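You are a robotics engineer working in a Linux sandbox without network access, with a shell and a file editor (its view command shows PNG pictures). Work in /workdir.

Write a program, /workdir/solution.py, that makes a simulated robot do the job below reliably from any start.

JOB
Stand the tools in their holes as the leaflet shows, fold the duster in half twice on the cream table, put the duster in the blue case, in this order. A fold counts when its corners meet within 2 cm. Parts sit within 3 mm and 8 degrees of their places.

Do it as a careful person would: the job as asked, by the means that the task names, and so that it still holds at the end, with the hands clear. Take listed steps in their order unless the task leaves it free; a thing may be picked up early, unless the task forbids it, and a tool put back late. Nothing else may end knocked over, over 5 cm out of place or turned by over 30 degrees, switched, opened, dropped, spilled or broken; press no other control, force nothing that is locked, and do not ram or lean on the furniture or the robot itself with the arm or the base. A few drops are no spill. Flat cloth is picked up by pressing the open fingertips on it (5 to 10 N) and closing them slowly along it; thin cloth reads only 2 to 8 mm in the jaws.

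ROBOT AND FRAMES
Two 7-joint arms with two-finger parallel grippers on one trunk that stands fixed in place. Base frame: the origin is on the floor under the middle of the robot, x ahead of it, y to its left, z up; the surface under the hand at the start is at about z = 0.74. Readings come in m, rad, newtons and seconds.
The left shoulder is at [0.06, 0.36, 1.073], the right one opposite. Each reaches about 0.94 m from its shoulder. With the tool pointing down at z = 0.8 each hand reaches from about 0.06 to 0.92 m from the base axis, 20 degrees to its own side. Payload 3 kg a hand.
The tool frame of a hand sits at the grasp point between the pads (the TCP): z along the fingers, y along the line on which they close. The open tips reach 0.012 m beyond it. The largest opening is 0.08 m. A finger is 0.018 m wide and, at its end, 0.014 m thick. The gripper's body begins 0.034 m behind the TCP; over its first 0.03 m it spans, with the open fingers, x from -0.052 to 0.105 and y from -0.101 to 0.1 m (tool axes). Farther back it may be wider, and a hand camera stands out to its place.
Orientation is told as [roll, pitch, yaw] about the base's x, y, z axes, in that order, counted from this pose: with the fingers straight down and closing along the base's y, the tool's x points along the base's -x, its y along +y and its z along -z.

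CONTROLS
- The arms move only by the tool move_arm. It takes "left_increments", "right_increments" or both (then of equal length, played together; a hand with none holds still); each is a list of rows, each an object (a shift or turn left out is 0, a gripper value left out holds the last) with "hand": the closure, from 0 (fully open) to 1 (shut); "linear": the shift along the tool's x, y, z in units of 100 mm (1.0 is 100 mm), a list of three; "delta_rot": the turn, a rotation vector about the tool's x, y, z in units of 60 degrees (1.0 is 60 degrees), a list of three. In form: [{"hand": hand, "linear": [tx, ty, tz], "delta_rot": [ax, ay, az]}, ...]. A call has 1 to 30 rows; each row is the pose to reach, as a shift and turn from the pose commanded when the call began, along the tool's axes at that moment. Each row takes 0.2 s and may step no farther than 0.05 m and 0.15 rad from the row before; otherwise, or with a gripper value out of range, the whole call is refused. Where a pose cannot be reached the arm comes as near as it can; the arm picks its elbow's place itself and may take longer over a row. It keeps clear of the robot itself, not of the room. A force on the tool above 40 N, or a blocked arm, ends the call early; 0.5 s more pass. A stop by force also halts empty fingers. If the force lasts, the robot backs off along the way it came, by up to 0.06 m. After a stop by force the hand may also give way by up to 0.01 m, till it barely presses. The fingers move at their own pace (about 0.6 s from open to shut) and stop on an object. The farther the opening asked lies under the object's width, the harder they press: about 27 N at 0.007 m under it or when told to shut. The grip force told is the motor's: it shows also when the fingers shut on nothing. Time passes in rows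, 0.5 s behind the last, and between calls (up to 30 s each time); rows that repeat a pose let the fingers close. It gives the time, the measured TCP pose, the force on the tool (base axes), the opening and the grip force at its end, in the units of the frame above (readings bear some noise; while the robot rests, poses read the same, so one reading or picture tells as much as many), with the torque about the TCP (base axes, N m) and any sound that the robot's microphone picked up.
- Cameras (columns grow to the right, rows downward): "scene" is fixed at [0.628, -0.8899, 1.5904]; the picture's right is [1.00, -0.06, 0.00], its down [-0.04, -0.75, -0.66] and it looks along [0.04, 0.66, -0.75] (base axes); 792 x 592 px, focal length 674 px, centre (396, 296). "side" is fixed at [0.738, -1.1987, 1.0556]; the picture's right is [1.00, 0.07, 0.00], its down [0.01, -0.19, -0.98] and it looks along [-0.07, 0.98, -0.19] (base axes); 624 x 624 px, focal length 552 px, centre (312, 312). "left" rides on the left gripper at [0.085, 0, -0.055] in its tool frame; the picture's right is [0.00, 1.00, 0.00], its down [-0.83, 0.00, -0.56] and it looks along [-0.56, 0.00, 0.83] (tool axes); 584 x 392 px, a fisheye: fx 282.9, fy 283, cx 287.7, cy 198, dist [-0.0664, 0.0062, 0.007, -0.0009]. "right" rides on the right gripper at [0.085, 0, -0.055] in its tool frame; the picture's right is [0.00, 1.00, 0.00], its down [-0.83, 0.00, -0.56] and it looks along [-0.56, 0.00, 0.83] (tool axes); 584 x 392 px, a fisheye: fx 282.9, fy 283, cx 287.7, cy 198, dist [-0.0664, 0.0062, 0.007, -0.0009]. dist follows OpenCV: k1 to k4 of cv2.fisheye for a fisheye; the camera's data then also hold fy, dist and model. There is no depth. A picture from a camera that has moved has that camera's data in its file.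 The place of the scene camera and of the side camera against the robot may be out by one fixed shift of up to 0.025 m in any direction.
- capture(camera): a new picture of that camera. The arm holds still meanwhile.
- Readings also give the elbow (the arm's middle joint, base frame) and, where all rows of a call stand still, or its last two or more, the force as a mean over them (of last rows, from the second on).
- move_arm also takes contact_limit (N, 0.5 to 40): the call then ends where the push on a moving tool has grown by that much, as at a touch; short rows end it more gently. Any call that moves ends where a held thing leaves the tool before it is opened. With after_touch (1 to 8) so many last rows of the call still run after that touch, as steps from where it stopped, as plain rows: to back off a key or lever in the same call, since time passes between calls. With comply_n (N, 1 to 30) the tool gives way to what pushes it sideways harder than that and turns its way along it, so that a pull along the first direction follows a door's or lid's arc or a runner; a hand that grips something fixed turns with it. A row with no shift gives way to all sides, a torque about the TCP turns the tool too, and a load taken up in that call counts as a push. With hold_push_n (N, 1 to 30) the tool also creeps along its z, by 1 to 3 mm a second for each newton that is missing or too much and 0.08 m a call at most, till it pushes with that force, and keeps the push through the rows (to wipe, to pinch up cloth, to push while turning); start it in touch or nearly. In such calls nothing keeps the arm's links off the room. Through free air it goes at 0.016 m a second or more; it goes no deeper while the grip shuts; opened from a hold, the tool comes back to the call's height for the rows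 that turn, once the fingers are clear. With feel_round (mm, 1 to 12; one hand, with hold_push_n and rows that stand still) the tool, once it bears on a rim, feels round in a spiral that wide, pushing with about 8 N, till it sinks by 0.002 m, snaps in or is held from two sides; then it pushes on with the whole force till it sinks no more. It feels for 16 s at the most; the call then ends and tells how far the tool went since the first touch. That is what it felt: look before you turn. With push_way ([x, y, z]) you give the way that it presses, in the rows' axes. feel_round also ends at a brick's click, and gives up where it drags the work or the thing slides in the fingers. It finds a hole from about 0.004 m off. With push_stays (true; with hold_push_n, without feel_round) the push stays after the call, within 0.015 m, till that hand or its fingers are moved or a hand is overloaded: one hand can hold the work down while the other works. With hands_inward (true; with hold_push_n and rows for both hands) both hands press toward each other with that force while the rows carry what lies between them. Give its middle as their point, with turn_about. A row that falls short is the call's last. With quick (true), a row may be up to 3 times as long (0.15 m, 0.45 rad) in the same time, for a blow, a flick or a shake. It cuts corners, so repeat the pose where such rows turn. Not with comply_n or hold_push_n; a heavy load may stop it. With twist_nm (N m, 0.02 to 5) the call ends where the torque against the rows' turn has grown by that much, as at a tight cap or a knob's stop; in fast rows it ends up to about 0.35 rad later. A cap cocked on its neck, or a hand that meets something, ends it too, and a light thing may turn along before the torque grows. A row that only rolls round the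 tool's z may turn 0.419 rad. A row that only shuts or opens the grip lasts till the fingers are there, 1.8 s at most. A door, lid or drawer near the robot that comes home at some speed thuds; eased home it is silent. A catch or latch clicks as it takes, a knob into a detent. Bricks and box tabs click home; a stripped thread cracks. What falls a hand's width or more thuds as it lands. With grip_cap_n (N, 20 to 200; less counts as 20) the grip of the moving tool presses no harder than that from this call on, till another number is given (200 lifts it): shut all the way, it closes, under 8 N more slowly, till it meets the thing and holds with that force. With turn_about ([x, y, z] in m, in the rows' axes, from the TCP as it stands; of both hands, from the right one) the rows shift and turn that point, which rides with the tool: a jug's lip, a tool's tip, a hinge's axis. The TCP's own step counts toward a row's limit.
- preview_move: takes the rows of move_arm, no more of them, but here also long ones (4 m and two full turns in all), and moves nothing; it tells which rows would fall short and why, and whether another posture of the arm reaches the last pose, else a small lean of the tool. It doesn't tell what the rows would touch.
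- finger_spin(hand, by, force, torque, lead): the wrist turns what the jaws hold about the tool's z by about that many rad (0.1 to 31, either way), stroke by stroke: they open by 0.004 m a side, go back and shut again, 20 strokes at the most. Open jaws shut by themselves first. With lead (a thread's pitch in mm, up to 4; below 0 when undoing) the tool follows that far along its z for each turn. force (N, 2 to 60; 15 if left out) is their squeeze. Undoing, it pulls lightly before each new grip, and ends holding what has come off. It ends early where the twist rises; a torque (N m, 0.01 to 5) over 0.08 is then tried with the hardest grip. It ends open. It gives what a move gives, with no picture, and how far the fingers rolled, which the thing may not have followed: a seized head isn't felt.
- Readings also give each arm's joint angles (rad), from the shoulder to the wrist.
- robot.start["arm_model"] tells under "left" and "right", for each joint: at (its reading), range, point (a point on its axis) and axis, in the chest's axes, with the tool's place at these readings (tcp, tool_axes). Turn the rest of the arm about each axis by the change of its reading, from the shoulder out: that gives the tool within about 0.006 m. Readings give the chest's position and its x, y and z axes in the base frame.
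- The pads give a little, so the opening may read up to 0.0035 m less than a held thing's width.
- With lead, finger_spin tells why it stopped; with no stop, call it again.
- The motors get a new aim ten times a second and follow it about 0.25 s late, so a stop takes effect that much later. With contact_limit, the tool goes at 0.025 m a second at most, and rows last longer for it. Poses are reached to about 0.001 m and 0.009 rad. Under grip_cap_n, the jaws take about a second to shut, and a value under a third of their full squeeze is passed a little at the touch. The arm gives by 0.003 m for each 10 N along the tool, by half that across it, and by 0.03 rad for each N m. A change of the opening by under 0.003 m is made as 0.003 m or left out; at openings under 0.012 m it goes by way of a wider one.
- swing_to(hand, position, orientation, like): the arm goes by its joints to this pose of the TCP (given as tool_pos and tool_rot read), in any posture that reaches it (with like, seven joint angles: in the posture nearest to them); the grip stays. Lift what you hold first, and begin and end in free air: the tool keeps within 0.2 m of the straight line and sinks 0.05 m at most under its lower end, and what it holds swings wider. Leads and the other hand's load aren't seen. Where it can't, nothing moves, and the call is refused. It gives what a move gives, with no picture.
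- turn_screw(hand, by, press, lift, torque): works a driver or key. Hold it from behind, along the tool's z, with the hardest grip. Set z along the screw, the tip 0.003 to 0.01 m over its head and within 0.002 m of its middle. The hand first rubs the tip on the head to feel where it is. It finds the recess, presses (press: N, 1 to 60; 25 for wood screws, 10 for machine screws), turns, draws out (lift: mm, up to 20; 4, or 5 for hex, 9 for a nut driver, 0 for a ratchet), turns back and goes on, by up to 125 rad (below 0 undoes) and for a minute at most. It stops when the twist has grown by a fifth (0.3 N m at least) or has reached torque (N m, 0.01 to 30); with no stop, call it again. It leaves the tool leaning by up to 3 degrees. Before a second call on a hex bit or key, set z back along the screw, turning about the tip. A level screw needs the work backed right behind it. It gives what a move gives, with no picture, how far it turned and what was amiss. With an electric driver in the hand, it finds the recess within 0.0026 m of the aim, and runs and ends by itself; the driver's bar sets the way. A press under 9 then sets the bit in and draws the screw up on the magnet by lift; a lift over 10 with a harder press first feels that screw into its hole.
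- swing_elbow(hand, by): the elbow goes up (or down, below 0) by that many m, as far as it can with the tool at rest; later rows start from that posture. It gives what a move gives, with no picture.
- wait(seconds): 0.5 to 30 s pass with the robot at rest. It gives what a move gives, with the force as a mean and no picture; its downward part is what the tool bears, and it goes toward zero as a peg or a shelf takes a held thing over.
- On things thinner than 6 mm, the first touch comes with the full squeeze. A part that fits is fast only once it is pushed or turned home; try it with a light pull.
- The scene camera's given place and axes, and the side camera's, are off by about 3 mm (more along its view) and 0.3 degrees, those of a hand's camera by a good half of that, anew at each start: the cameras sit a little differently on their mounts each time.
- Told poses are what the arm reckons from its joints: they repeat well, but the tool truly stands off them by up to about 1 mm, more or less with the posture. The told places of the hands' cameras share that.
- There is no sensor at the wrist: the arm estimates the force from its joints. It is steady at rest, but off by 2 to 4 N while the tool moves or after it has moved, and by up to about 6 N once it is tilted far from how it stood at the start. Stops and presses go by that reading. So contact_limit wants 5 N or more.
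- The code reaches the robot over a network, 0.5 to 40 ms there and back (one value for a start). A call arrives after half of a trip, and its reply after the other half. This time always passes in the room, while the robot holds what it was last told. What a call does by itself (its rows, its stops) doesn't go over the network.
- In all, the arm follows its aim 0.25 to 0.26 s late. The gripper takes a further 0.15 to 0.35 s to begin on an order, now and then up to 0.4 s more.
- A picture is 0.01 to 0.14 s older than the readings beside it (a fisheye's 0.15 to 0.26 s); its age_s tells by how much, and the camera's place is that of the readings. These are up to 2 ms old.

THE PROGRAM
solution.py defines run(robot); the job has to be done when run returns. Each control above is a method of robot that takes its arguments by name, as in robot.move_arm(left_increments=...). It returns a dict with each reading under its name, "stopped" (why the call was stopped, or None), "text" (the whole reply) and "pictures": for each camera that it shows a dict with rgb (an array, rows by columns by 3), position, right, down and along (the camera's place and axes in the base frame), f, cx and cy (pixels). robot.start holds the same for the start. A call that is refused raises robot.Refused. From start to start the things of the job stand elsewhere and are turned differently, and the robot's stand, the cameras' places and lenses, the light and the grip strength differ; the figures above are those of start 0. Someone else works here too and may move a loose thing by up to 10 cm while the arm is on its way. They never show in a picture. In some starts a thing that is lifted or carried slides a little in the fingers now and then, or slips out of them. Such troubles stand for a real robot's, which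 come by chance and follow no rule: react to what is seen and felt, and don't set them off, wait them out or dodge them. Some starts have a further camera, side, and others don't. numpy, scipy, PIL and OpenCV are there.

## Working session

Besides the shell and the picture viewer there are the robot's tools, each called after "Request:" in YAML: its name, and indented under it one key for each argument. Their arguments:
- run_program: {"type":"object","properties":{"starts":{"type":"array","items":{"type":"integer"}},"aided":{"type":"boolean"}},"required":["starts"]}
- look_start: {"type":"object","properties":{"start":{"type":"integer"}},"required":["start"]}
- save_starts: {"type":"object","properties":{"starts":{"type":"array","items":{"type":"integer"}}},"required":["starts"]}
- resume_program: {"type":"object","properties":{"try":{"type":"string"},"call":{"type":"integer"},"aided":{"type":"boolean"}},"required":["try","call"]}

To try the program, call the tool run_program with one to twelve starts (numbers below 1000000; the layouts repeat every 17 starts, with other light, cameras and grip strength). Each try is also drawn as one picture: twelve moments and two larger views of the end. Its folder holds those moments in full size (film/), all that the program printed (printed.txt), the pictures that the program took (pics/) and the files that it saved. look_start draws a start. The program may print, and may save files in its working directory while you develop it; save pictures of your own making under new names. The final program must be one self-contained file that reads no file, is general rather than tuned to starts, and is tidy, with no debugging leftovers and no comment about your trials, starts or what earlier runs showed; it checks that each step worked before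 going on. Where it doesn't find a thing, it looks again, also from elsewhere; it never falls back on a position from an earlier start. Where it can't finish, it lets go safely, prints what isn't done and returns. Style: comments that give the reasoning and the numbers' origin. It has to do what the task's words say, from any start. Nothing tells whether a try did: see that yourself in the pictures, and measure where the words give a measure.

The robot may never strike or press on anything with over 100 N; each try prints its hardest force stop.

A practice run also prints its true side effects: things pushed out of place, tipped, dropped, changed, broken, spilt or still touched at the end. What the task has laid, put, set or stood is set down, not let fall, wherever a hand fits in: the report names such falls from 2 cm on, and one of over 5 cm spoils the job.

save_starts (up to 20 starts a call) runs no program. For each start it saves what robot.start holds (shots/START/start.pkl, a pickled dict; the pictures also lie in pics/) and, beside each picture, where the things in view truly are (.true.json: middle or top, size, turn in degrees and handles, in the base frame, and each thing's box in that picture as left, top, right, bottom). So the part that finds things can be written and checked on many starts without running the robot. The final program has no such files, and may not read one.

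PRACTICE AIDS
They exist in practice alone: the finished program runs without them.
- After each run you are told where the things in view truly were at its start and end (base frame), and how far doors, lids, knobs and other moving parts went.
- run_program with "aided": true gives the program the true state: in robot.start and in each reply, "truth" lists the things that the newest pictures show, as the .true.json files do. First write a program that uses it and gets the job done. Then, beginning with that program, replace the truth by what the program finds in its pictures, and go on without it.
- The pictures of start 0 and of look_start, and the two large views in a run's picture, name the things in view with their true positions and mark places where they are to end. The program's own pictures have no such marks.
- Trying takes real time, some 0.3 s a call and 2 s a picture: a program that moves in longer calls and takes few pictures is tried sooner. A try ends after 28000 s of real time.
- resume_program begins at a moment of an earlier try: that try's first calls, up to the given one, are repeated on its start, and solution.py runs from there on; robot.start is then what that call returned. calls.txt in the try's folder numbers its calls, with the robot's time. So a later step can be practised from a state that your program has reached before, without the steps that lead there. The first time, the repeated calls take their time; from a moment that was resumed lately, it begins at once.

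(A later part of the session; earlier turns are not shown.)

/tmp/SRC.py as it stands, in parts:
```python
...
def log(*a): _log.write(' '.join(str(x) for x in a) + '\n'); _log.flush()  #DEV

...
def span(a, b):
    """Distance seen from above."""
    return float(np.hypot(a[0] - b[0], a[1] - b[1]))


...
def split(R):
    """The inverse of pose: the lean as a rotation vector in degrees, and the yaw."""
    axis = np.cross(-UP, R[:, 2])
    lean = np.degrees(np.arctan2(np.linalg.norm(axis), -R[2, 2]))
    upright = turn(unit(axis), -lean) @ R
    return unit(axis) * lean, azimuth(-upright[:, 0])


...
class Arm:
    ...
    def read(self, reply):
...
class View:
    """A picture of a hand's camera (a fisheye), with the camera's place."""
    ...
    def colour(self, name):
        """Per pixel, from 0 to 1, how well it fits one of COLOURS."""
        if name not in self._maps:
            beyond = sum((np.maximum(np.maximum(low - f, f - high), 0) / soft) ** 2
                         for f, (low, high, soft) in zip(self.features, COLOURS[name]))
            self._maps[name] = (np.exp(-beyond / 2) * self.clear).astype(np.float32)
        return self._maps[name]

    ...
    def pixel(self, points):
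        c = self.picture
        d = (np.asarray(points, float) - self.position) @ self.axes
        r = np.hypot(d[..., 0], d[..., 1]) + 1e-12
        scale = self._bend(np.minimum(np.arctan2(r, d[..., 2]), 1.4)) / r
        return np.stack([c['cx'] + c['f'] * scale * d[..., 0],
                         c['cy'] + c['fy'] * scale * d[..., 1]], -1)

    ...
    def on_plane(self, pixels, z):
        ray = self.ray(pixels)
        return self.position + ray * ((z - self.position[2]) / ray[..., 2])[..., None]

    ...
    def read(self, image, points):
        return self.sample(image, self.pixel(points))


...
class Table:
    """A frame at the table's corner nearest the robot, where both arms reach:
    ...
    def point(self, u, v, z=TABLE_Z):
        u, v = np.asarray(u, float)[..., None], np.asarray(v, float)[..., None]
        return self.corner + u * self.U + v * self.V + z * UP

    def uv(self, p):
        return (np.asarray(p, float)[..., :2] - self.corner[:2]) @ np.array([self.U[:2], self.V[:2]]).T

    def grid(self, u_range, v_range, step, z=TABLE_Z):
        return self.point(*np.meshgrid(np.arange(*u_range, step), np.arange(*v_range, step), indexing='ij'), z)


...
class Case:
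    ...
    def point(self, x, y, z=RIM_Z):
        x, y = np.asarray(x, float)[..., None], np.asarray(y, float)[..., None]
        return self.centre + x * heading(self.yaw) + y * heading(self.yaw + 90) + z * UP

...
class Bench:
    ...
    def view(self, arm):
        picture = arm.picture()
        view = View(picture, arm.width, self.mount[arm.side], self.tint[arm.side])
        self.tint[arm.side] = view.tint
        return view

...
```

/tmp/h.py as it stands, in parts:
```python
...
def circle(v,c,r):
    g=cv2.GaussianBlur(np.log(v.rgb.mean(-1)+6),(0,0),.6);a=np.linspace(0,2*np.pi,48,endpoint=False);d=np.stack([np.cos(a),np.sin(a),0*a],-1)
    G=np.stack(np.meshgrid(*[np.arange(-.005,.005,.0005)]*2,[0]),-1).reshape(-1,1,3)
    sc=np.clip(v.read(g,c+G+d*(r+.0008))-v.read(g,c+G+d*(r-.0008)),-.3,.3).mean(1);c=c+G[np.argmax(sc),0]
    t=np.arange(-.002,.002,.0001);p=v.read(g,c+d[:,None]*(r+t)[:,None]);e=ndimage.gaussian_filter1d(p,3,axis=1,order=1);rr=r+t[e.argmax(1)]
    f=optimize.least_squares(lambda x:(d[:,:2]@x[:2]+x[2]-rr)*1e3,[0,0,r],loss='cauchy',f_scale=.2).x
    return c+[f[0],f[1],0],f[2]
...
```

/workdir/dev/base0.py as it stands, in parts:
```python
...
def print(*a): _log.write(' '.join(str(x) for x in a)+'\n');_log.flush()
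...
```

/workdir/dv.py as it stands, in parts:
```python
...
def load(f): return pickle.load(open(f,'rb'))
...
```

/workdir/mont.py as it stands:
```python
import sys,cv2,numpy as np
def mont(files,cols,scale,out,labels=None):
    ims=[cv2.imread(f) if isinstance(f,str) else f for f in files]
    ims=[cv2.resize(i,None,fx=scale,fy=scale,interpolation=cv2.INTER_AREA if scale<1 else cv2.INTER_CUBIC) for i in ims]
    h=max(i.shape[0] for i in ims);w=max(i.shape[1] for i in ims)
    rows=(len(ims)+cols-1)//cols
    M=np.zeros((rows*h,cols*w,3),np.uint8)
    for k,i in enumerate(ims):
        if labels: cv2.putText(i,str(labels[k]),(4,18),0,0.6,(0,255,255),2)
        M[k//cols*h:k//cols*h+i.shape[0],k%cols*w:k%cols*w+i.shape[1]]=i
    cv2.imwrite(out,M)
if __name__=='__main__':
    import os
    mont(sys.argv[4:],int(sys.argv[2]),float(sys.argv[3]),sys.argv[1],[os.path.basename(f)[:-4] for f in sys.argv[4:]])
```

```bash
cd /workdir; cat > /tmp/a.py <<'E'
import glob,re,numpy as np
for r in ('068','069'):
  for d in sorted(glob.glob(f'runs/{r}_start*')):
    print(d[5:])
    for l in open(d+'/log.txt'):
        m=re.match(r'\[(\d+) (p\d+)\] look area (\S+) (\[\[.*\]\])',l)
        if m and (float(m[3])>0.72 or 0.45<float(m[3])<0.6):
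            C=np.array(eval(m[4]));o=np.argsort(C[:,1]);lab='ABCD'
            if float(m[3])>.72:
                fr=o[:2][np.argsort(C[o[:2],0])];re_=o[2:][np.argsort(C[o[2:],0])]
                print('  ',m[2],m[3],'front',*['%s%d'%(lab[i],C[i,2]) for i in fr],'len %.0f'%np.linalg.norm(C[fr[0],:2]-C[fr[1],:2]),'rear',*['%s%d'%(lab[i],C[i,2]) for i in re_],'len %.0f'%np.linalg.norm(C[re_[0],:2]-C[re_[1],:2]),'sides %.0f %.0f'%(np.linalg.norm(C[fr[0],:2]-C[re_[0],:2]),np.linalg.norm(C[fr[1],:2]-C[re_[1],:2])))
        elif l.startswith('RESULT fold1'): print('      ',re.sub(r' t \d+','',l[7:].strip())[:150])
E
python - < /tmp/a.py
```

```text
068_start102
   p44 0.99 front B1 A1 len 291 rear C1 D3 len 262 sides 294 283
       fold1 p45 [[-15, 108, -2], [-14, 110, 1], [268, 98, 14], [277, 94, 18]] box [136. 168.] [309. 156.] fill 0.91 pairs [ 4. 11.]
068_start103
   p39 0.78 front A8 B1 len 271 rear D1 C9 len 140 sides 209 149
   p40 0.78 front A8 B1 len 277 rear D1 C10 len 144 sides 198 153
   p42 1.01 front D2 A6 len 294 rear C5 B1 len 286 sides 294 296
       fold1 p43 [[0, 90, 4], [-11, 94, 8], [281, 94, 10], [293, 111, 11]] box [141. 165.] [316. 156.] fill 0.92 pairs [12. 20.]
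   p47 0.99 front C4 B12 len 292 rear D16 A1 len 277 sides 278 292
       fold1 p48 [[-11, 94, 0], [-23, 107, 7], [283, 94, 1], [271, 90, 13]] box [129. 163.] [312. 156.] fill 0.91 pairs [18. 19.]
068_start104
   p40 0.84 front A7 D1 len 203 rear B2 C4 len 234 sides 243 296
   p41 0.85 front B15 C6 len 216 rear A1 D17 len 199 sides 292 285
   p42 0.79 front D2 C1 len 293 rear A10 B4 len 284 sides 180 178
   p43 1.00 front A2 B1 len 295 rear D11 C4 len 275 sides 285 294
       fold1 p44 [[-5, 94, -6], [-13, 94, 4], [287, 96, 1], [280, 93, 2]] box [134. 164.] [306. 157.] fill 0.92 pairs [ 8. 13.]
068_start105
   p40 0.75 front B2 C8 len 192 rear A6 D4 len 164 sides 290 253
   p41 0.98 front D1 C6 len 289 rear A17 B18 len 276 sides 277 277
       fold1 p42 [[-4, 95, -2], [-7, 113, 2], [290, 112, 1], [285, 107, 9]] box [136. 169.] [304. 155.] fill 0.92 pairs [11. 18.]
   p50 0.97 front B4 A5 len 294 rear C24 D1 len 251 sides 236 296
   p51 0.98 front B12 A5 len 295 rear C9 D1 len 283 sides 282 287
   p52 0.99 front C4 D4 len 288 rear B1 A1 len 280 sides 296 297
       fold1 p53 [[-10, 106, 3], [-13, 107, 5], [288, 110, 7], [279, 107, 8]] box [134. 176.] [308. 157.] fill 0.91 pairs [4. 9.]
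   p62 0.94 front D17 A1 len 281 rear C3 B1 len 273 sides 286 297
       fold1 p63 [[-14, 92, 7], [0, 101, 24], [287, 92, 1], [283, 91, 1]] box [134. 159.] [310. 160.] fill 0.87 pairs [ 4. 24.]
   p66 0.99 front C6 B4 len 296 rear D1 A16 len 289 sides 297 273
       fold1 p67 [[-7, 109, 12], [-13, 110, 14], [290, 109, 1], [281, 106, 6]] box [133. 177.] [310. 157.] fill 0.92 pairs [ 7. 10.]
068_start107
   p40 0.96 front C1 B4 len 293 rear D1 A13 len 282 sides 296 279
       fold1 p41 [[-12, 110, 1], [-7, 105, 2], [284, 98, 1], [283, 110, 6]] box [138. 169.] [299. 159.] fill 0.91 pairs [ 7. 14.]
068_start108
   p40 0.98 front C1 D3 len 295 rear B8 A8 len 276 sides 291 287
       fold1 p41 [[-8, 107, -3], [-13, 107, 0], [286, 113, 1], [281, 110, 8]] box [133. 172.] [308. 154.] fill 0.88 pairs [6. 9.]
068_start110
   p40 0.75 front A2 D1 len 152 rear B20 C4 len 146 sides 282 295
   p42 0.97 front C6 D1 len 295 rear B1 A22 len 288 sides 295 268
       fold1 p43 [[-19, 106, 5], [-9, 92, 6], [287, 96, 1], [276, 92, 7]] box [131. 163.] [312. 156.] fill 0.92 pairs [13. 17.]
   p52 0.89 front C4 D3 len 293 rear B7 A14 len 242 sides 289 278
   p53 0.99 front B4 A1 len 296 rear C19 D1 len 287 sides 277 298
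       fold1 p54 [[-12, 91, 1], [-7, 95, 3], [287, 97, 1], [289, 94, 2]] box [136. 163.] [304. 157.] fill 0.93 pairs [3. 6.]
068_start111
068_start115
   p38 0.82 front C1 B19 len 238 rear D1 A19 len 220 sides 295 282
   p39 0.89 front D0 C1 len 295 rear A27 B8 len 287 sides 255 247
       fold1 p40 [[-10, 92, 0], [-7, 91, 2], [288, 96, 1], [290, 92, 3]] box [137. 161.] [304. 157.] fill 0.93 pairs [4. 5.]
068_start118
   p46 0.94 front D1 C2 len 294 rear A30 B24 len 257 sides 272 275
       fold1 p47 [[-17, 110, 5], [-17, 111, 5], [275, 93, 1], [277, 92, 9]] box [133. 169.] [303. 160.] fill 0.90 pairs [1. 8.]
069_start106
   p43 0.94 front B15 A1 len 285 rear C1 D1 len 254 sides 287 290
       fold1 p45 [[-5, 92, 6], [3, 93, 14], [276, 115, 13], [293, 107, 15]] box [145. 164.] [312. 157.] fill 0.85 pairs [11. 18.]
   p47 0.99 front C7 D15 len 288 rear B23 A15 len 277 sides 275 278
       fold1 p49 [[-16, 90, -4], [-21, 91, 5], [278, 95, 2], [267, 93, 19]] box [126. 161.] [307. 157.] fill 0.92 pairs [10. 20.]
   p56 0.88 front A4 D3 len 290 rear B4 C16 len 179 sides 245 276
       fold1 p58 [[-31, 117, -7], [-19, 105, 6], [276, 93, 3], [259, 87, 7]] box [128. 166.] [305. 163.] fill 0.87 pairs [18. 21.]
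069_start109
   p62 0.87 front D5 A9 len 258 rear C1 B3 len 268 sides 290 293
   p63 0.99 front C7 B8 len 294 rear D12 A1 len 272 sides 292 297
   p64 1.00 front D8 A4 len 288 rear C1 B7 len 290 sides 295 294
       fold1 p66 [[-20, 92, -2], [-10, 92, 9], [278, 94, 1], [277, 91, 6]] box [130. 163.] [300. 156.] fill 0.93 pairs [ 5. 15.]
   p68 0.99 front C1 B4 len 295 rear D13 A14 len 283 sides 289 291
       fold1 p70 [[-21, 115, 0], [-25, 112, 2], [273, 106, 1], [272, 103, 4]] box [127. 172.] [308. 143.] fill 0.89 pairs [4. 5.]
069_start111
   p41 0.92 front A6 B1 len 259 rear D15 C1 len 265 sides 271 292
   p42 0.97 front C3 B2 len 294 rear D1 A8 len 251 sides 280 295
       fold1 p44 [[9, 106, 10], [-13, 91, 16], [283, 108, 7], [282, 104, 9]] box [133. 164.] [312. 154.] fill 0.90 pairs [ 4. 27.]
   p46 1.00 front D11 A9 len 276 rear C17 B5 len 283 sides 272 291
   p47 0.98 front C1 B11 len 289 rear D3 A4 len 261 sides 281 287
       fold1 p49 [[1, 107, 8], [-13, 93, 9], [279, 97, 9], [282, 115, 12]] box [132. 165.] [309. 157.] fill 0.91 pairs [19. 20.]
   p54 0.95 front B10 A1 len 271 rear C6 D1 len 267 sides 295 291
   p55 0.96 front B11 A1 len 270 rear C11 D1 len 273 sides 293 288
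   p56 0.94 front C3 D14 len 279 rear B21 A8 len 248 sides 274 223
       fold1 p58 [[-7, 114, -5], [-23, 108, 7], [280, 96, 1], [261, 97, 16]] box [127. 166.] [310. 155.] fill 0.91 pairs [21. 24.]
069_start112
   p42 0.83 front A7 B9 len 290 rear D33 C9 len 259 sides 183 284
   p43 0.97 front D1 C1 len 292 rear A12 B15 len 276 sides 289 289
       fold1 p45 [[-19, 90, -4], [-18, 91, -1], [274, 94, 4], [276, 94, 6]] box [128. 163.] [304. 156.] fill 0.93 pairs [3. 4.]
   p47 1.02 front A2 B5 len 290 rear D1 C7 len 290 sides 298 294
       fold1 p49 [[-19, 112, -9], [-24, 110, -2], [275, 106, 1], [268, 103, 10]] box [128. 171.] [304. 141.] fill 0.93 pairs [ 9. 12.]
069_start113
   p39 0.73 front D2 A5 len 236 rear C4 B15 len 264 sides 296 110
   p40 0.99 front C1 B9 len 283 rear D3 A1 len 275 sides 289 292
       fold1 p42 [[5, 97, 12], [-7, 93, 17], [291, 112, 2], [283, 108, 11]] box [134. 165.] [306. 153.] fill 0.90 pairs [13. 13.]
   p44 0.99 front D12 A2 len 289 rear C27 B1 len 271 sides 270 296
       fold1 p46 [[-19, 109, -9], [-14, 110, 12], [274, 96, 3], [276, 92, 6]] box [125. 167.] [304. 152.] fill 0.92 pairs [ 5. 22.]
069_start114
   p40 0.92 front C2 B4 len 292 rear D16 A1 len 253 sides 279 288
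       fold1 p42 [[-5, 113, -12], [-21, 107, 0], [277, 105, 1], [274, 105, 9]] box [130. 170.] [316. 142.] fill 0.90 pairs [ 8. 21.]
   p44 1.00 front D1 A1 len 291 rear C1 B13 len 279 sides 293 288
       fold1 p46 [[-14, 90, -7], [-9, 91, -2], [280, 96, 1], [281, 92, 2]] box [131. 164.] [304. 156.] fill 0.92 pairs [4. 7.]
   p55 0.77 front D9 C9 len 169 rear A19 B14 len 235 sides 286 211
   p56 0.79 front A1 B1 len 176 rear D14 C13 len 173 sides 295 290
   p57 0.99 front C1 B5 len 293 rear D1 A16 len 289 sides 292 275
       fold1 p59 [[-16, 106, -5], [-18, 105, 0], [282, 107, 1], [276, 105, 7]] box [131. 169.] [316. 142.] fill 0.90 pairs [5. 8.]
   p61 1.01 front D3 A1 len 297 rear C15 B8 len 283 sides 276 288
       fold1 p63 [[-17, 90, -8], [-18, 90, 4], [279, 94, 3], [279, 93, 5]] box [128. 164.] [308. 156.] fill 0.91 pairs [ 2. 12.]
069_start116
   p45 0.75 front B4 A2 len 218 rear C10 D17 len 197 sides 216 281
   p46 1.00 front C1 D1 len 289 rear B7 A14 len 281 sides 291 285
       fold1 p48 [[-11, 95, -10], [-14, 94, -9], [278, 92, 1], [277, 90, 2]] box [131. 162.] [300. 155.] fill 0.93 pairs [2. 4.]
   p50 0.98 front B1 A1 len 294 rear C22 D16 len 281 sides 283 279
       fold1 p52 [[-14, 109, -11], [-2, 73, 0], [291, 110, 1], [277, 107, 1]] box [137. 166.] [305. 170.] fill 0.85 pairs [14. 40.]
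   p54 1.00 front C1 D3 len 292 rear B16 A15 len 289 sides 280 283
       fold1 p56 [[-12, 91, -10], [-14, 90, -7], [280, 96, 1], [277, 92, 4]] box [129. 164.] [303. 157.] fill 0.93 pairs [4. 6.]
   p66 0.95 front C8 B1 len 287 rear D10 A1 len 261 sides 298 296
       fold1 p68 [[-10, 114, -15], [-26, 111, -7], [274, 107, 3], [266, 103, 3]] box [126. 176.] [307. 154.] fill 0.89 pairs [ 9. 18.]
069_start117
   p43 0.99 front B6 A1 len 281 rear C18 D1 len 282 sides 278 298
       fold1 p45 [[-15, 106, -6], [-14, 107, 6], [271, 96, 1], [280, 117, 5]] box [129. 169.] [301. 156.] fill 0.91 pairs [12. 23.]
   p47 0.99 front C1 D6 len 292 rear B15 A14 len 280 sides 288 264
       fold1 p49 [[-14, 91, -2], [-19, 90, -1], [280, 93, 1], [275, 90, 10]] box [129. 163.] [306. 156.] fill 0.93 pairs [ 5. 11.]
   p60 0.99 front D9 A15 len 289 rear C19 B1 len 277 sides 283 286
       fold1 p62 [[-12, 104, -2], [-17, 106, 10], [278, 131, 3], [275, 105, 13]] box [131. 173.] [308. 153.] fill 0.92 pairs [13. 28.]
   p66 1.01 front C1 B7 len 295 rear D4 A1 len 280 sides 294 290
       fold1 p68 [[-25, 107, -12], [-19, 97, -1], [278, 95, 4], [266, 92, 9]] box [126. 166.] [306. 154.] fill 0.93 pairs [13. 17.]
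069_start119
   p46 0.75 front C17 B12 len 202 rear D1 A4 len 166 sides 240 292
   p47 0.84 front A5 B1 len 296 rear D8 C1 len 255 sides 164 258
   p48 1.00 front D10 C4 len 295 rear A1 B13 len 286 sides 293 289
       fold1 p50 [[-16, 92, -3], [-17, 95, 7], [283, 98, 1], [279, 94, 6]] box [128. 164.] [306. 156.] fill 0.93 pairs [ 7. 11.]
   p52 0.91 front A6 B5 len 293 rear D36 C5 len 273 sides 274 239
       fold1 p54 [[-16, 116, -2], [-21, 112, 1], [279, 110, 1], [276, 105, 6]] box [129. 171.] [303. 144.] fill 0.92 pairs [8. 8.]
069_start120
   p42 0.98 front C4 B29 len 270 rear D2 A16 len 269 sides 290 272
       fold1 p44 [[-14, 112, -1], [-20, 106, 2], [275, 107, 1], [264, 117, 27]] box [127. 174.] [306. 153.] fill 0.91 pairs [ 9. 30.]
   p47 0.98 front B13 A5 len 288 rear C6 D1 len 273 sides 293 287
       fold1 p49 [[-18, 91, -4], [-15, 92, 10], [272, 102, 10], [277, 98, 17]] box [128. 161.] [306. 158.] fill 0.89 pairs [10. 14.]
069_start121
   p40 0.80 front D-22 A4 len 280 rear C1 B1 len 158 sides 246 298
   p41 0.79 front D-22 A3 len 274 rear C1 B1 len 166 sides 254 298
   p44 0.89 front D1 A18 len 282 rear C1 B5 len 232 sides 292 287
   p45 1.00 front C8 B1 len 285 rear D20 A1 len 283 sides 278 293
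       fold1 p47 [[-15, 92, -11], [-20, 94, 3], [268, 91, 5], [277, 94, 7]] box [129. 166.] [304. 154.] fill 0.94 pairs [ 9. 15.]
   p49 0.85 front D5 A19 len 271 rear C1 B13 len 271 sides 170 275
   p50 0.99 front C6 B1 len 288 rear D21 A7 len 247 sides 273 290
       fold1 p52 [[-21, 119, -2], [-22, 109, 7], [270, 101, 3], [265, 106, 4]] box [126. 177.] [303. 159.] fill 0.91 pairs [ 7. 14.]
069_start122
```

```bash
cd /workdir; cat cl.py; cat dv.py; python cl.py 069 'closeT0'
```

```text
"""cl.py RUN TAG: crops round the corners"""
from dv import *
import re
ims=[];lab=[]
for f in sorted(glob.glob(f'runs/{sys.argv[1]}*/log.txt')):
    for l in open(f):
        m=re.match(r'RESULT (%s) p(\d+)'%sys.argv[2],l)
        if not m: continue
        pic,T,p,R=load(f[:-7]+'p%03d.pkl'%int(m.group(2)));v=View(pic,0.08);C=np.array(T['duster']['own_corners']);c=v.pixel(C.mean(0));S=3;H=50
        im=cv2.warpAffine(pic['rgb'][...,::-1].copy(),np.array([[S,0,S*(H-c[0])],[0,S,S*(H-c[1])]]),(2*S*H,2*S*H),flags=cv2.INTER_CUBIC)
        im=cv2.convertScaleAbs(im,alpha=1.4)
        for j,q in enumerate(C[np.argsort(C[:,2])]): cv2.circle(im,tuple(int(x) for x in (v.pixel(q)-c+H)*S),2,[(0,0,255),(255,0,255),(0,160,0),(255,0,0)][j],-1)
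        ims.append(im);lab.append(f[14:-8]+' '+m.group(1)[-2:]+' '+l.split()[-1])
mont(ims,6,1,'v/a.png',lab)
"""offline access to the sources"""
import os,glob,pickle,sys,numpy as np,cv2
os.chdir('/workdir');_src=''.join(open(f).read() for f in sorted(glob.glob('src/*.py'))).replace("open('log.txt', 'w')","sys.stdout")
exec(compile(_src,'SRC','exec'));open('/tmp/SRC.py','w').write(_src)
from mont import mont
def load(f): return pickle.load(open(f,'rb'))
S22=(17,18,19,20,21,22,24,25,29,31)
def pics(s,run='022'): return [load(f) for f in sorted(glob.glob(f'runs/{run}_start{s}/p[0-9]*.pkl'))]
NAMES=('oiler','drill chuck','brass arbor','chip brush','marking crayon','tommy bar')
```

View /workdir/v/a.png

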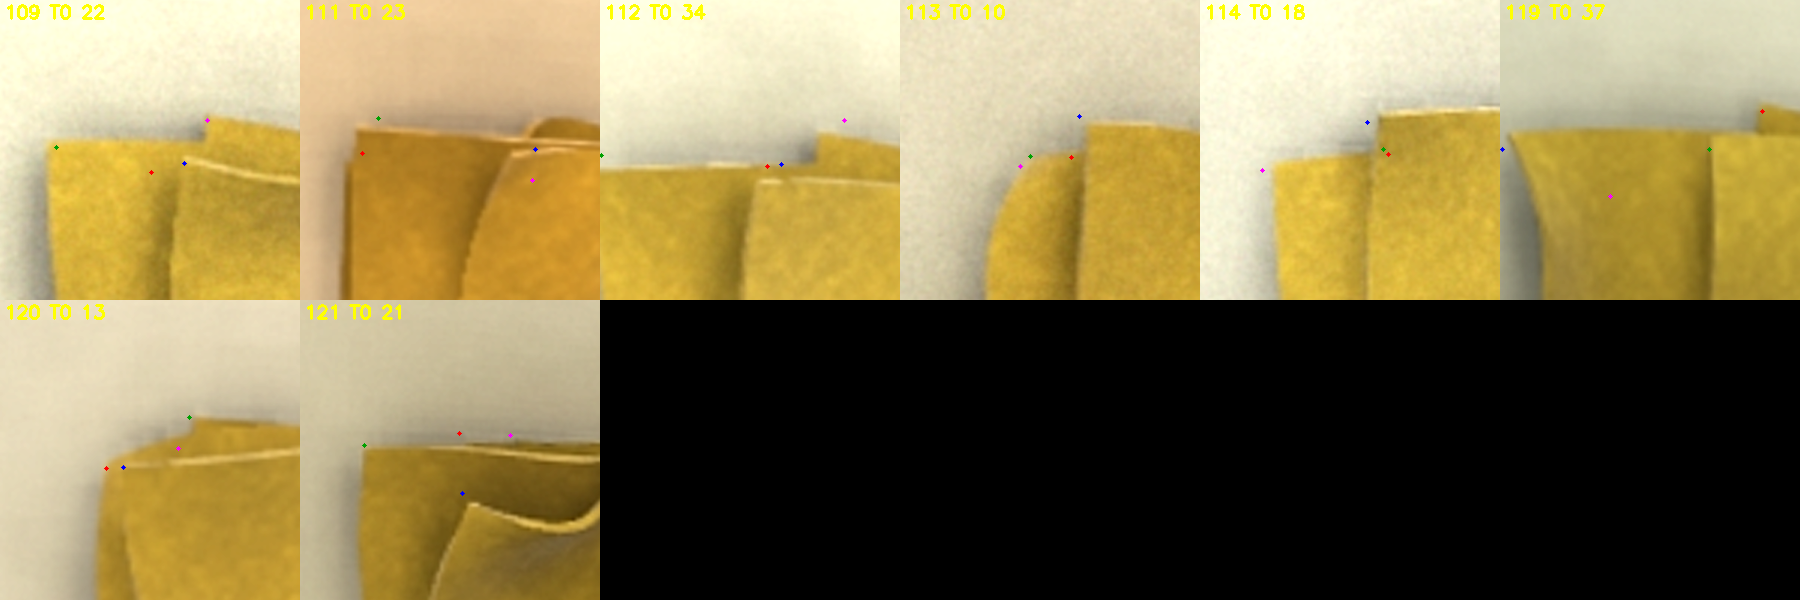

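```bash
cd /workdir; cat > orth.py <<'E'
"""orth.py RUNGLOB TAGREGEX [cols] [res mm]: ortho views round the duster, contrast-stretched"""
from dv import *
import re
ims=[];lab=[];cols=int(sys.argv[3]) if len(sys.argv)>3 else 5;res=float(sys.argv[4])/1000 if len(sys.argv)>4 else 0.0006
for f in sorted(glob.glob(f'runs/{sys.argv[1]}*/log.txt')):
    S=[eval(l.split(' ',2)[2]) for l in open(f) if l.startswith('STATE ')]
    if not S: continue
    tb=Table(S[-1]['table'][:2],S[-1]['table'][2])
    for l in open(f):
        m=re.match(r'RESULT (%s) p(\d+)'%sys.argv[2],l)
        if not m: continue
        pic,T,p,R=load(f[:-7]+'p%03d.pkl'%int(m.group(2)));v=View(pic,0.08,np.array(S[-1]['mount']));C=np.array(T['duster']['own_corners']);c=tb.uv(C)
        wide=np.ptp(c[:,0])>0.2
        ur,vr=((-0.05,0.32),(0.07,0.28)) if wide else ((-0.05,0.17),(0.07,0.28)) if c[:,0].mean()<0.25 else ((0.345,0.565),(0.03,0.24))
        z=0.744 if wide else 0.749 if c[:,0].mean()<.25 else .753
        G=tb.grid(ur,vr,res,z).transpose(1,0,2)[::-1];im=v.read(v.rgb,G)[...,::-1];y=v.read(v.colour('yellow'),G)>.5
        im=np.clip(im*170/np.median(im[y][:,1]),0,255).astype(np.uint8).copy()
        for j,q in enumerate(C[np.argsort(C[:,2])]):
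            q=tb.uv(v.on_plane(v.pixel(q),z));cv2.circle(im,(int((q[0]-ur[0])/res),int((vr[1]-q[1])/res)),2,[(0,0,255),(255,0,255),(0,160,0),(255,0,0)][j],-1)
        ims.append(im);lab.append(f[5:8]+'_'+f[14:-8]+' p'+m.group(2)+' '+' '.join(l.split()[-2:]))
mont(ims,cols,1,'v/a.png',lab)
E
python orth.py '06[89]' fold2 6 0.7
```

```text
(no output)
```

View /workdir/v/a.png

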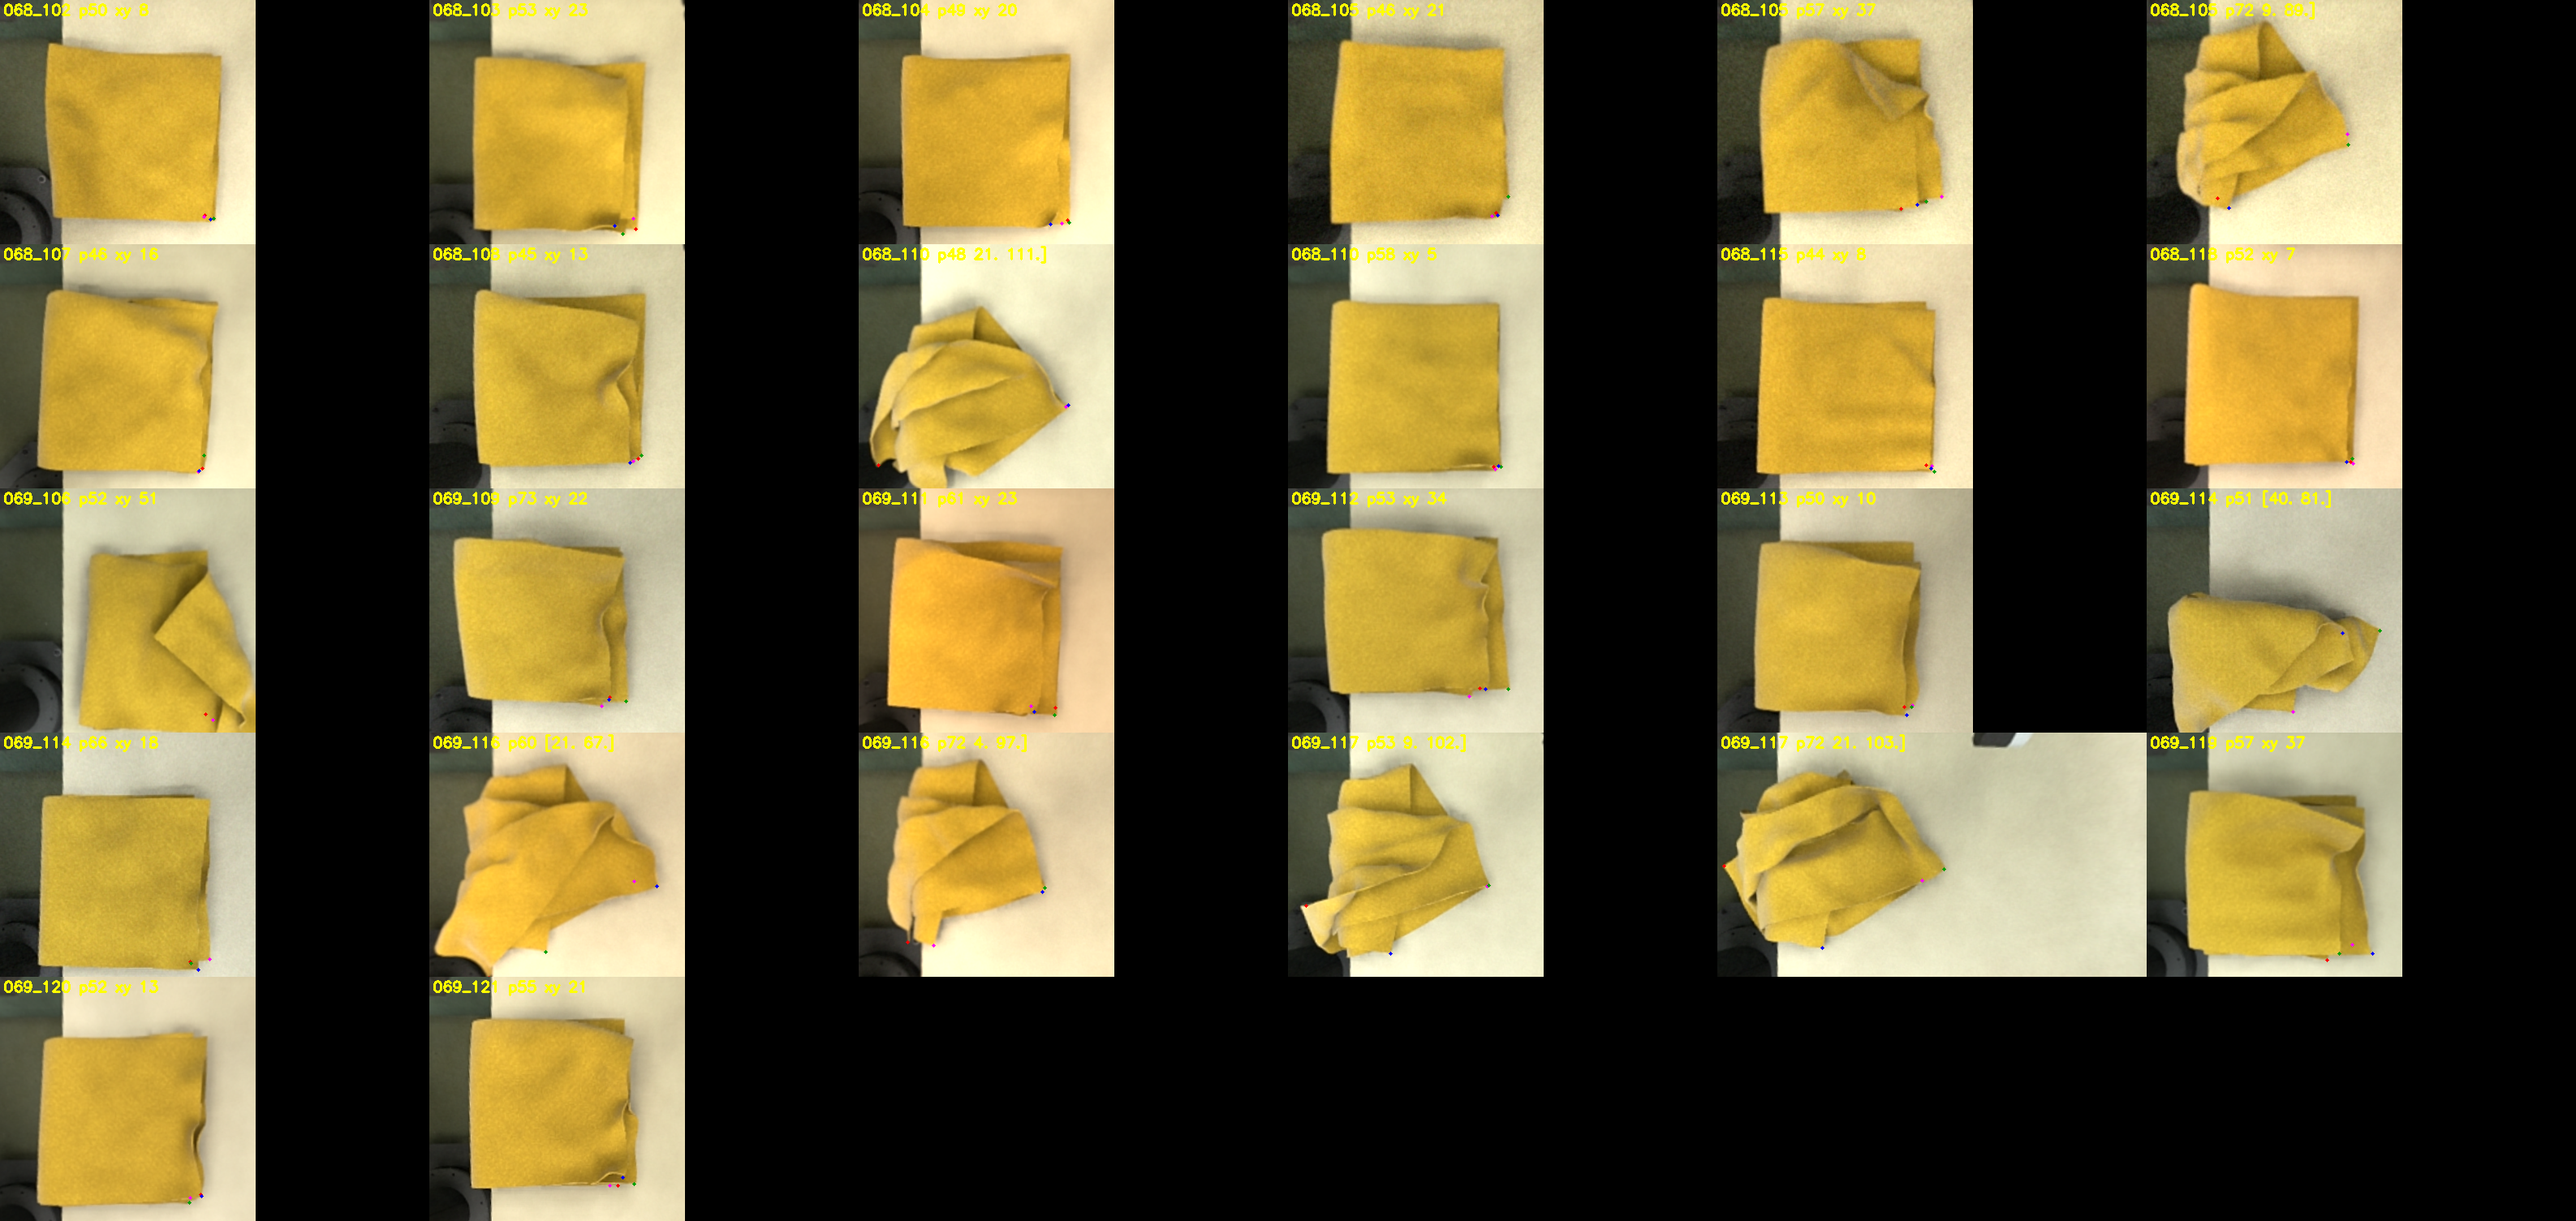

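```bash
cd /workdir
cat > tc.py <<'E'
from dv import *
import re
def top_corner(view, table, tip, way, z):
    step=0.0005;n=np.arange(-0.012,0.066,step)
    a,b=np.meshgrid(n,n,indexing='ij')
    places=table.point(tip[0]-way[0]*a,tip[1]-way[1]*b,z)
    shade=view.read(np.log(view.rgb.sum(-1)+12),places)
    cloth=ndimage.binary_closing(view.read(view.features[1],places)<-0.35,iterations=2,border_value=0)
    cloth=view.read(view.features[1],places)<-0.35
    maps=[]
    for axis in (0,1):
        g=abs(ndimage.gaussian_filter(shade,1.3,order=[axis==0,axis==1]))
        # against the slow shading of rucks
        g=ndimage.maximum_filter1d(g-ndimage.median_filter(g,size=(21,1) if axis==0 else (1,21)),3,axis=axis)
        rim=ndimage.maximum_filter1d(cloth&~np.roll(cloth,1,axis),5,axis=axis)
        e=np.maximum(np.clip(g/GT,0,1),rim).astype(np.float32)
        best=0
        for slope in np.tan(np.radians(np.arange(-30,31,5))):
            k=np.zeros((101,101),np.float32);t=np.arange(3,46);idx=(np.round(50+slope*t).astype(int),50+t)
            k[idx if axis==0 else idx[::-1]]=1/len(t)
            best=np.maximum(best,cv2.filter2D(e,-1,k,borderType=cv2.BORDER_CONSTANT))
        maps.append(best)
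    fit=np.minimum(*maps)*ndimage.binary_dilation(cloth,iterations=3)
    ok=(fit>min(0.7,0.9*fit.max()))&(a<0.04)&(b<0.04)
    peak=ok&(maps[0]+maps[1]>=ndimage.maximum_filter(maps[0]+maps[1],7)-1e-6)
    if not peak.any(): peak=ok
    k=np.unravel_index(np.where(peak,a+b,-9).argmax(),a.shape)
    near=cloth&(a<0.035)&(b<0.035)
    out=np.array([np.percentile(a[near],0.7),np.percentile(b[near],0.7)])
    return np.array([a[k],b[k]]),out,shade,fit,places,n
GT=float(sys.argv[3]) if len(sys.argv)>3 else 0.012
ims=[];lab=[]
for f in sorted(glob.glob(f'runs/{sys.argv[1]}*/log.txt')):
    S=[eval(l.split(' ',2)[2]) for l in open(f) if l.startswith('STATE ')]
    if not S: continue
    tb=Table(S[-1]['table'][:2],S[-1]['table'][2])
    for l in open(f):
        m=re.match(r'RESULT (%s) p(\d+)'%sys.argv[2],l)
        if not m or 'xy' not in l: continue
        pic,T,p,R=load(f[:-7]+'p%03d.pkl'%int(m.group(2)));v=View(pic,0.08,np.array(S[-1]['mount']),np.array(S[-1]['tint']['right'],np.float32));C=np.array(T['duster']['own_corners']);c=tb.uv(C)
        incase=c[:,0].mean()>.25;way=np.array((-1,1) if incase else (1,-1));z=0.756 if incase else 0.751
        tip=way*(c*way).max(0)
        top,out,shade,fit,places,n=top_corner(v,tb,tip,way,z)
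        im=v.read(v.rgb,places)[...,::-1];im=np.clip(im*170/np.median(im[80:,80:,1]),0,255).astype(np.uint8);im=cv2.resize(im,None,fx=1.6,fy=1.6)
        px=lambda q:(int((q[1]-n[0])/.0005*1.6),int((q[0]-n[0])/.0005*1.6))
        for j,q in enumerate(C[np.argsort(C[:,2])]): cv2.circle(im,px((tip-tb.uv(q))*way),2,[(0,0,255),(255,0,255),(0,160,0),(255,0,0)][j],-1)
        cv2.drawMarker(im,px(top),(255,255,255),cv2.MARKER_CROSS,10);cv2.drawMarker(im,px(out),(0,0,0),cv2.MARKER_CROSS,10)
        ims.append(im);lab.append(f[14:-8]+' '+m.group(1)[-2:]+' true '+l.split()[-1]+' est %.0f'%(1000*span(top,out)))
mont(ims,8,1,'v/a.png',lab)
E
python tc.py '06[89]' 'closeT0|closeC0|case|fold2'
```

```text
Traceback (most recent call last):
  File "/workdir/tc.py", line 43, in <module>
    top,out,shade,fit,places,n=top_corner(v,tb,tip,way,z)
                               ~~~~~~~~~~^^^^^^^^^^^^^^^^
  File "/workdir/tc.py", line 12, in top_corner
    g=abs(ndimage.gaussian_filter(shade,1.3,order=[axis==0,axis==1]))
          ~~~~~~~~~~~~~~~~~~~~~~~^^^^^^^^^^^^^^^^^^^^^^^^^^^^^^^^^^^
TypeError: expected a sequence of integers or a single integer, got 'True'
```

View /workdir/v/a.png

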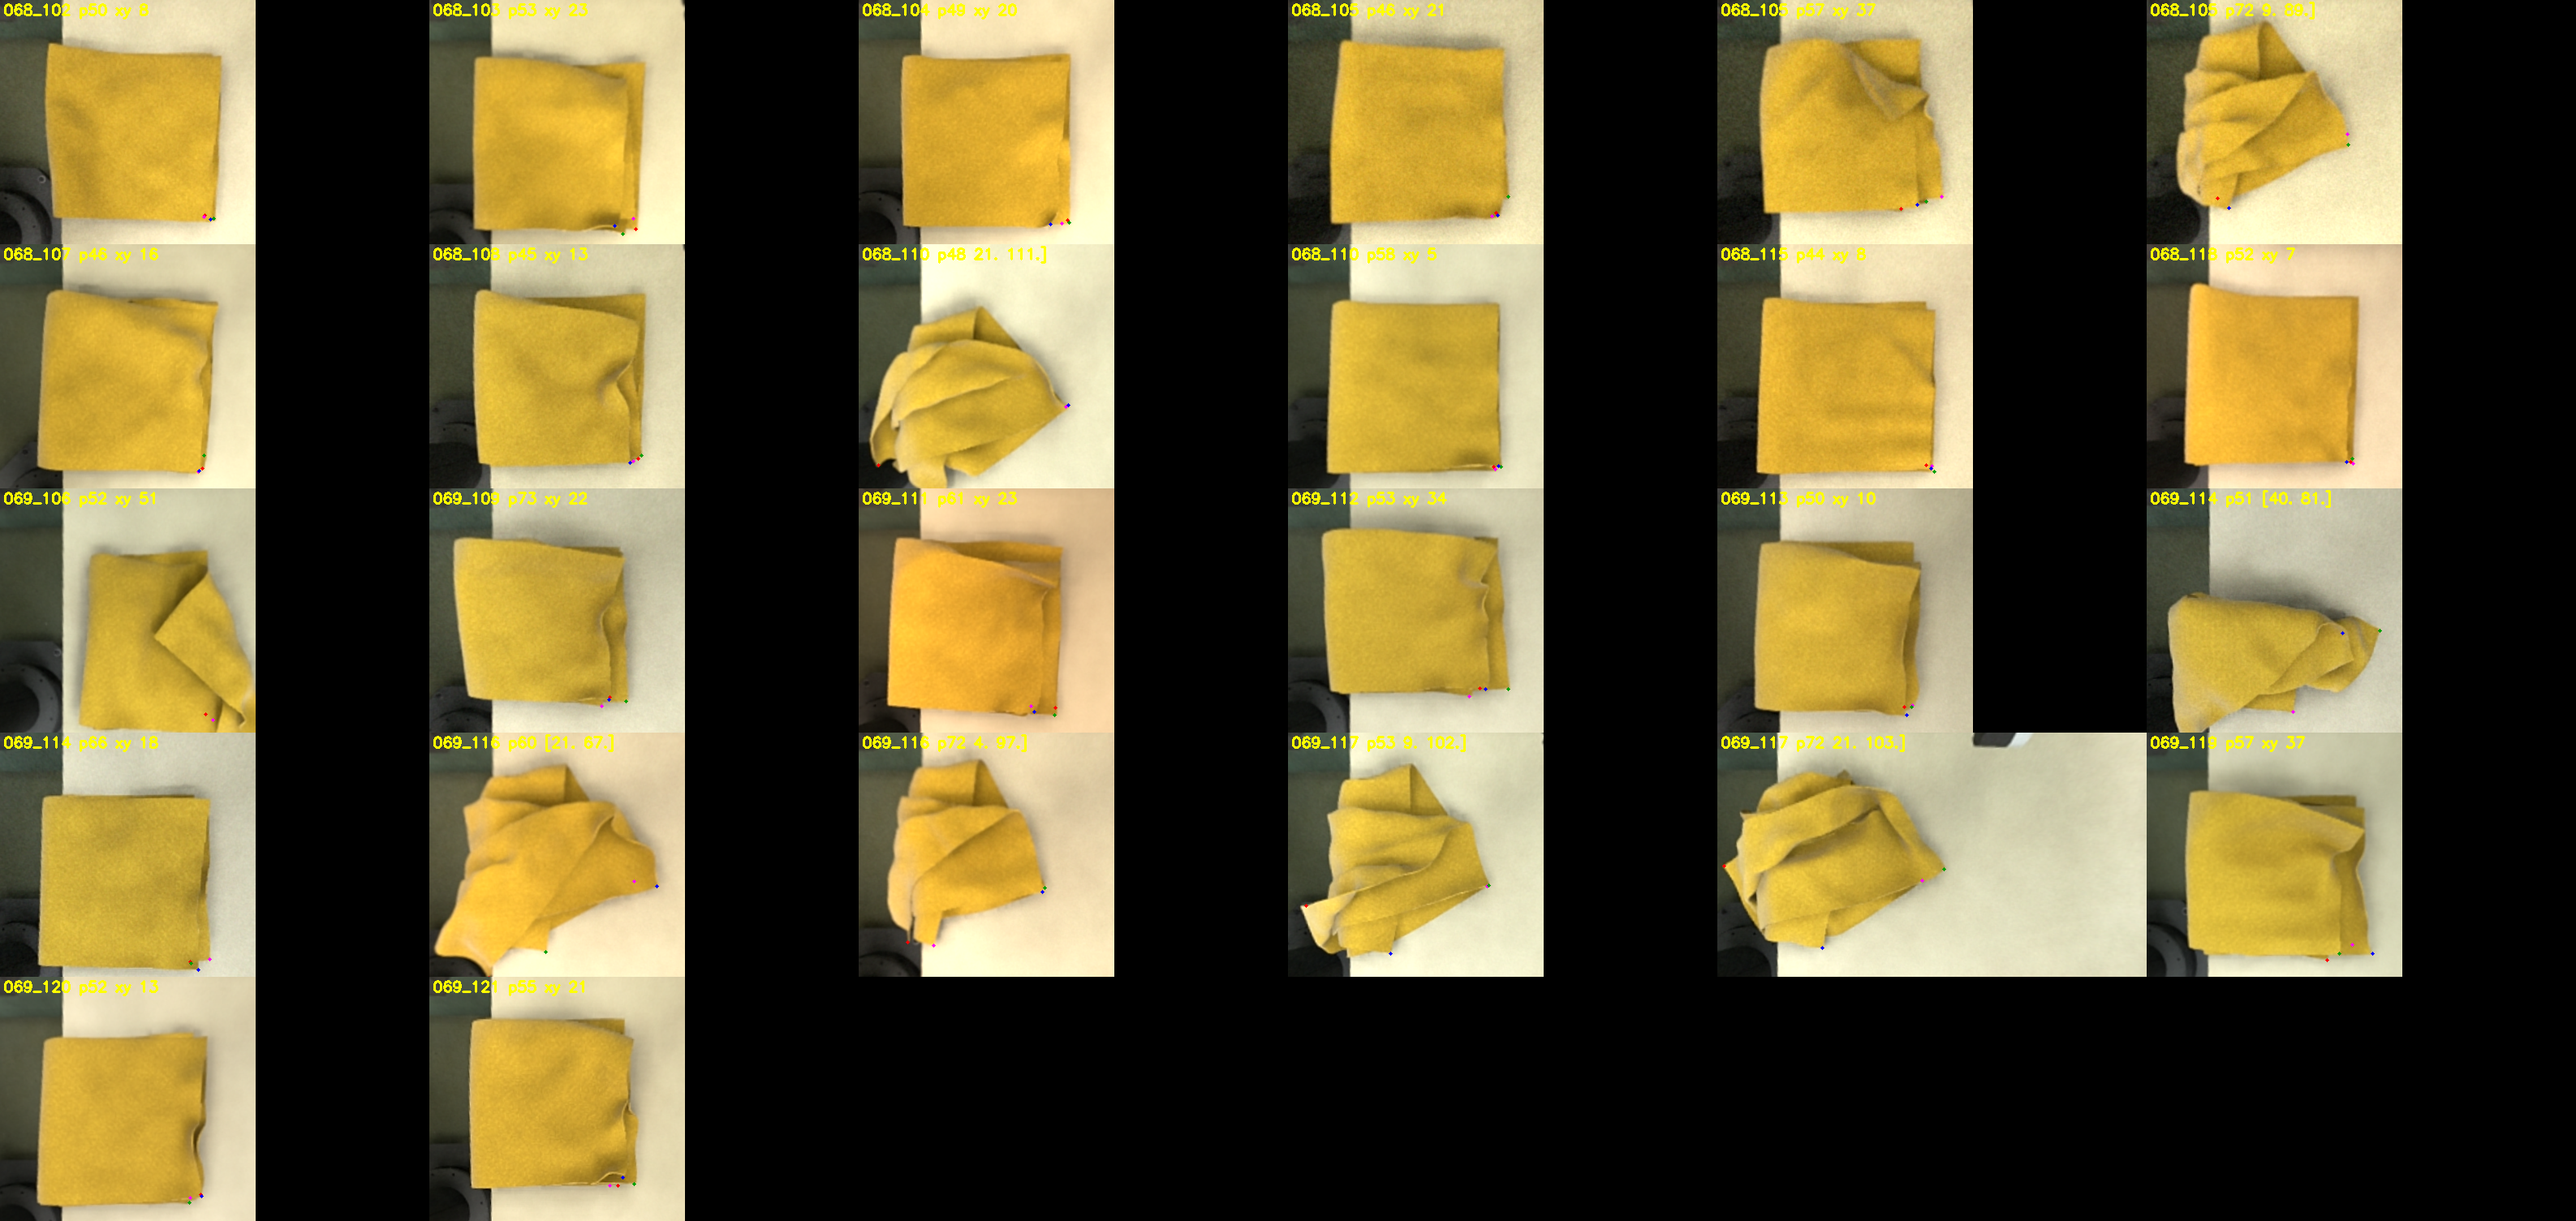

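```bash
cd /workdir; sed -i 's/order=\[axis==0,axis==1\]/order=[1-axis,axis]/' tc.py; rm v/a.png; python tc.py '06[89]' 'closeT0|closeC0|case|fold2'
```

```text
(no output)
```

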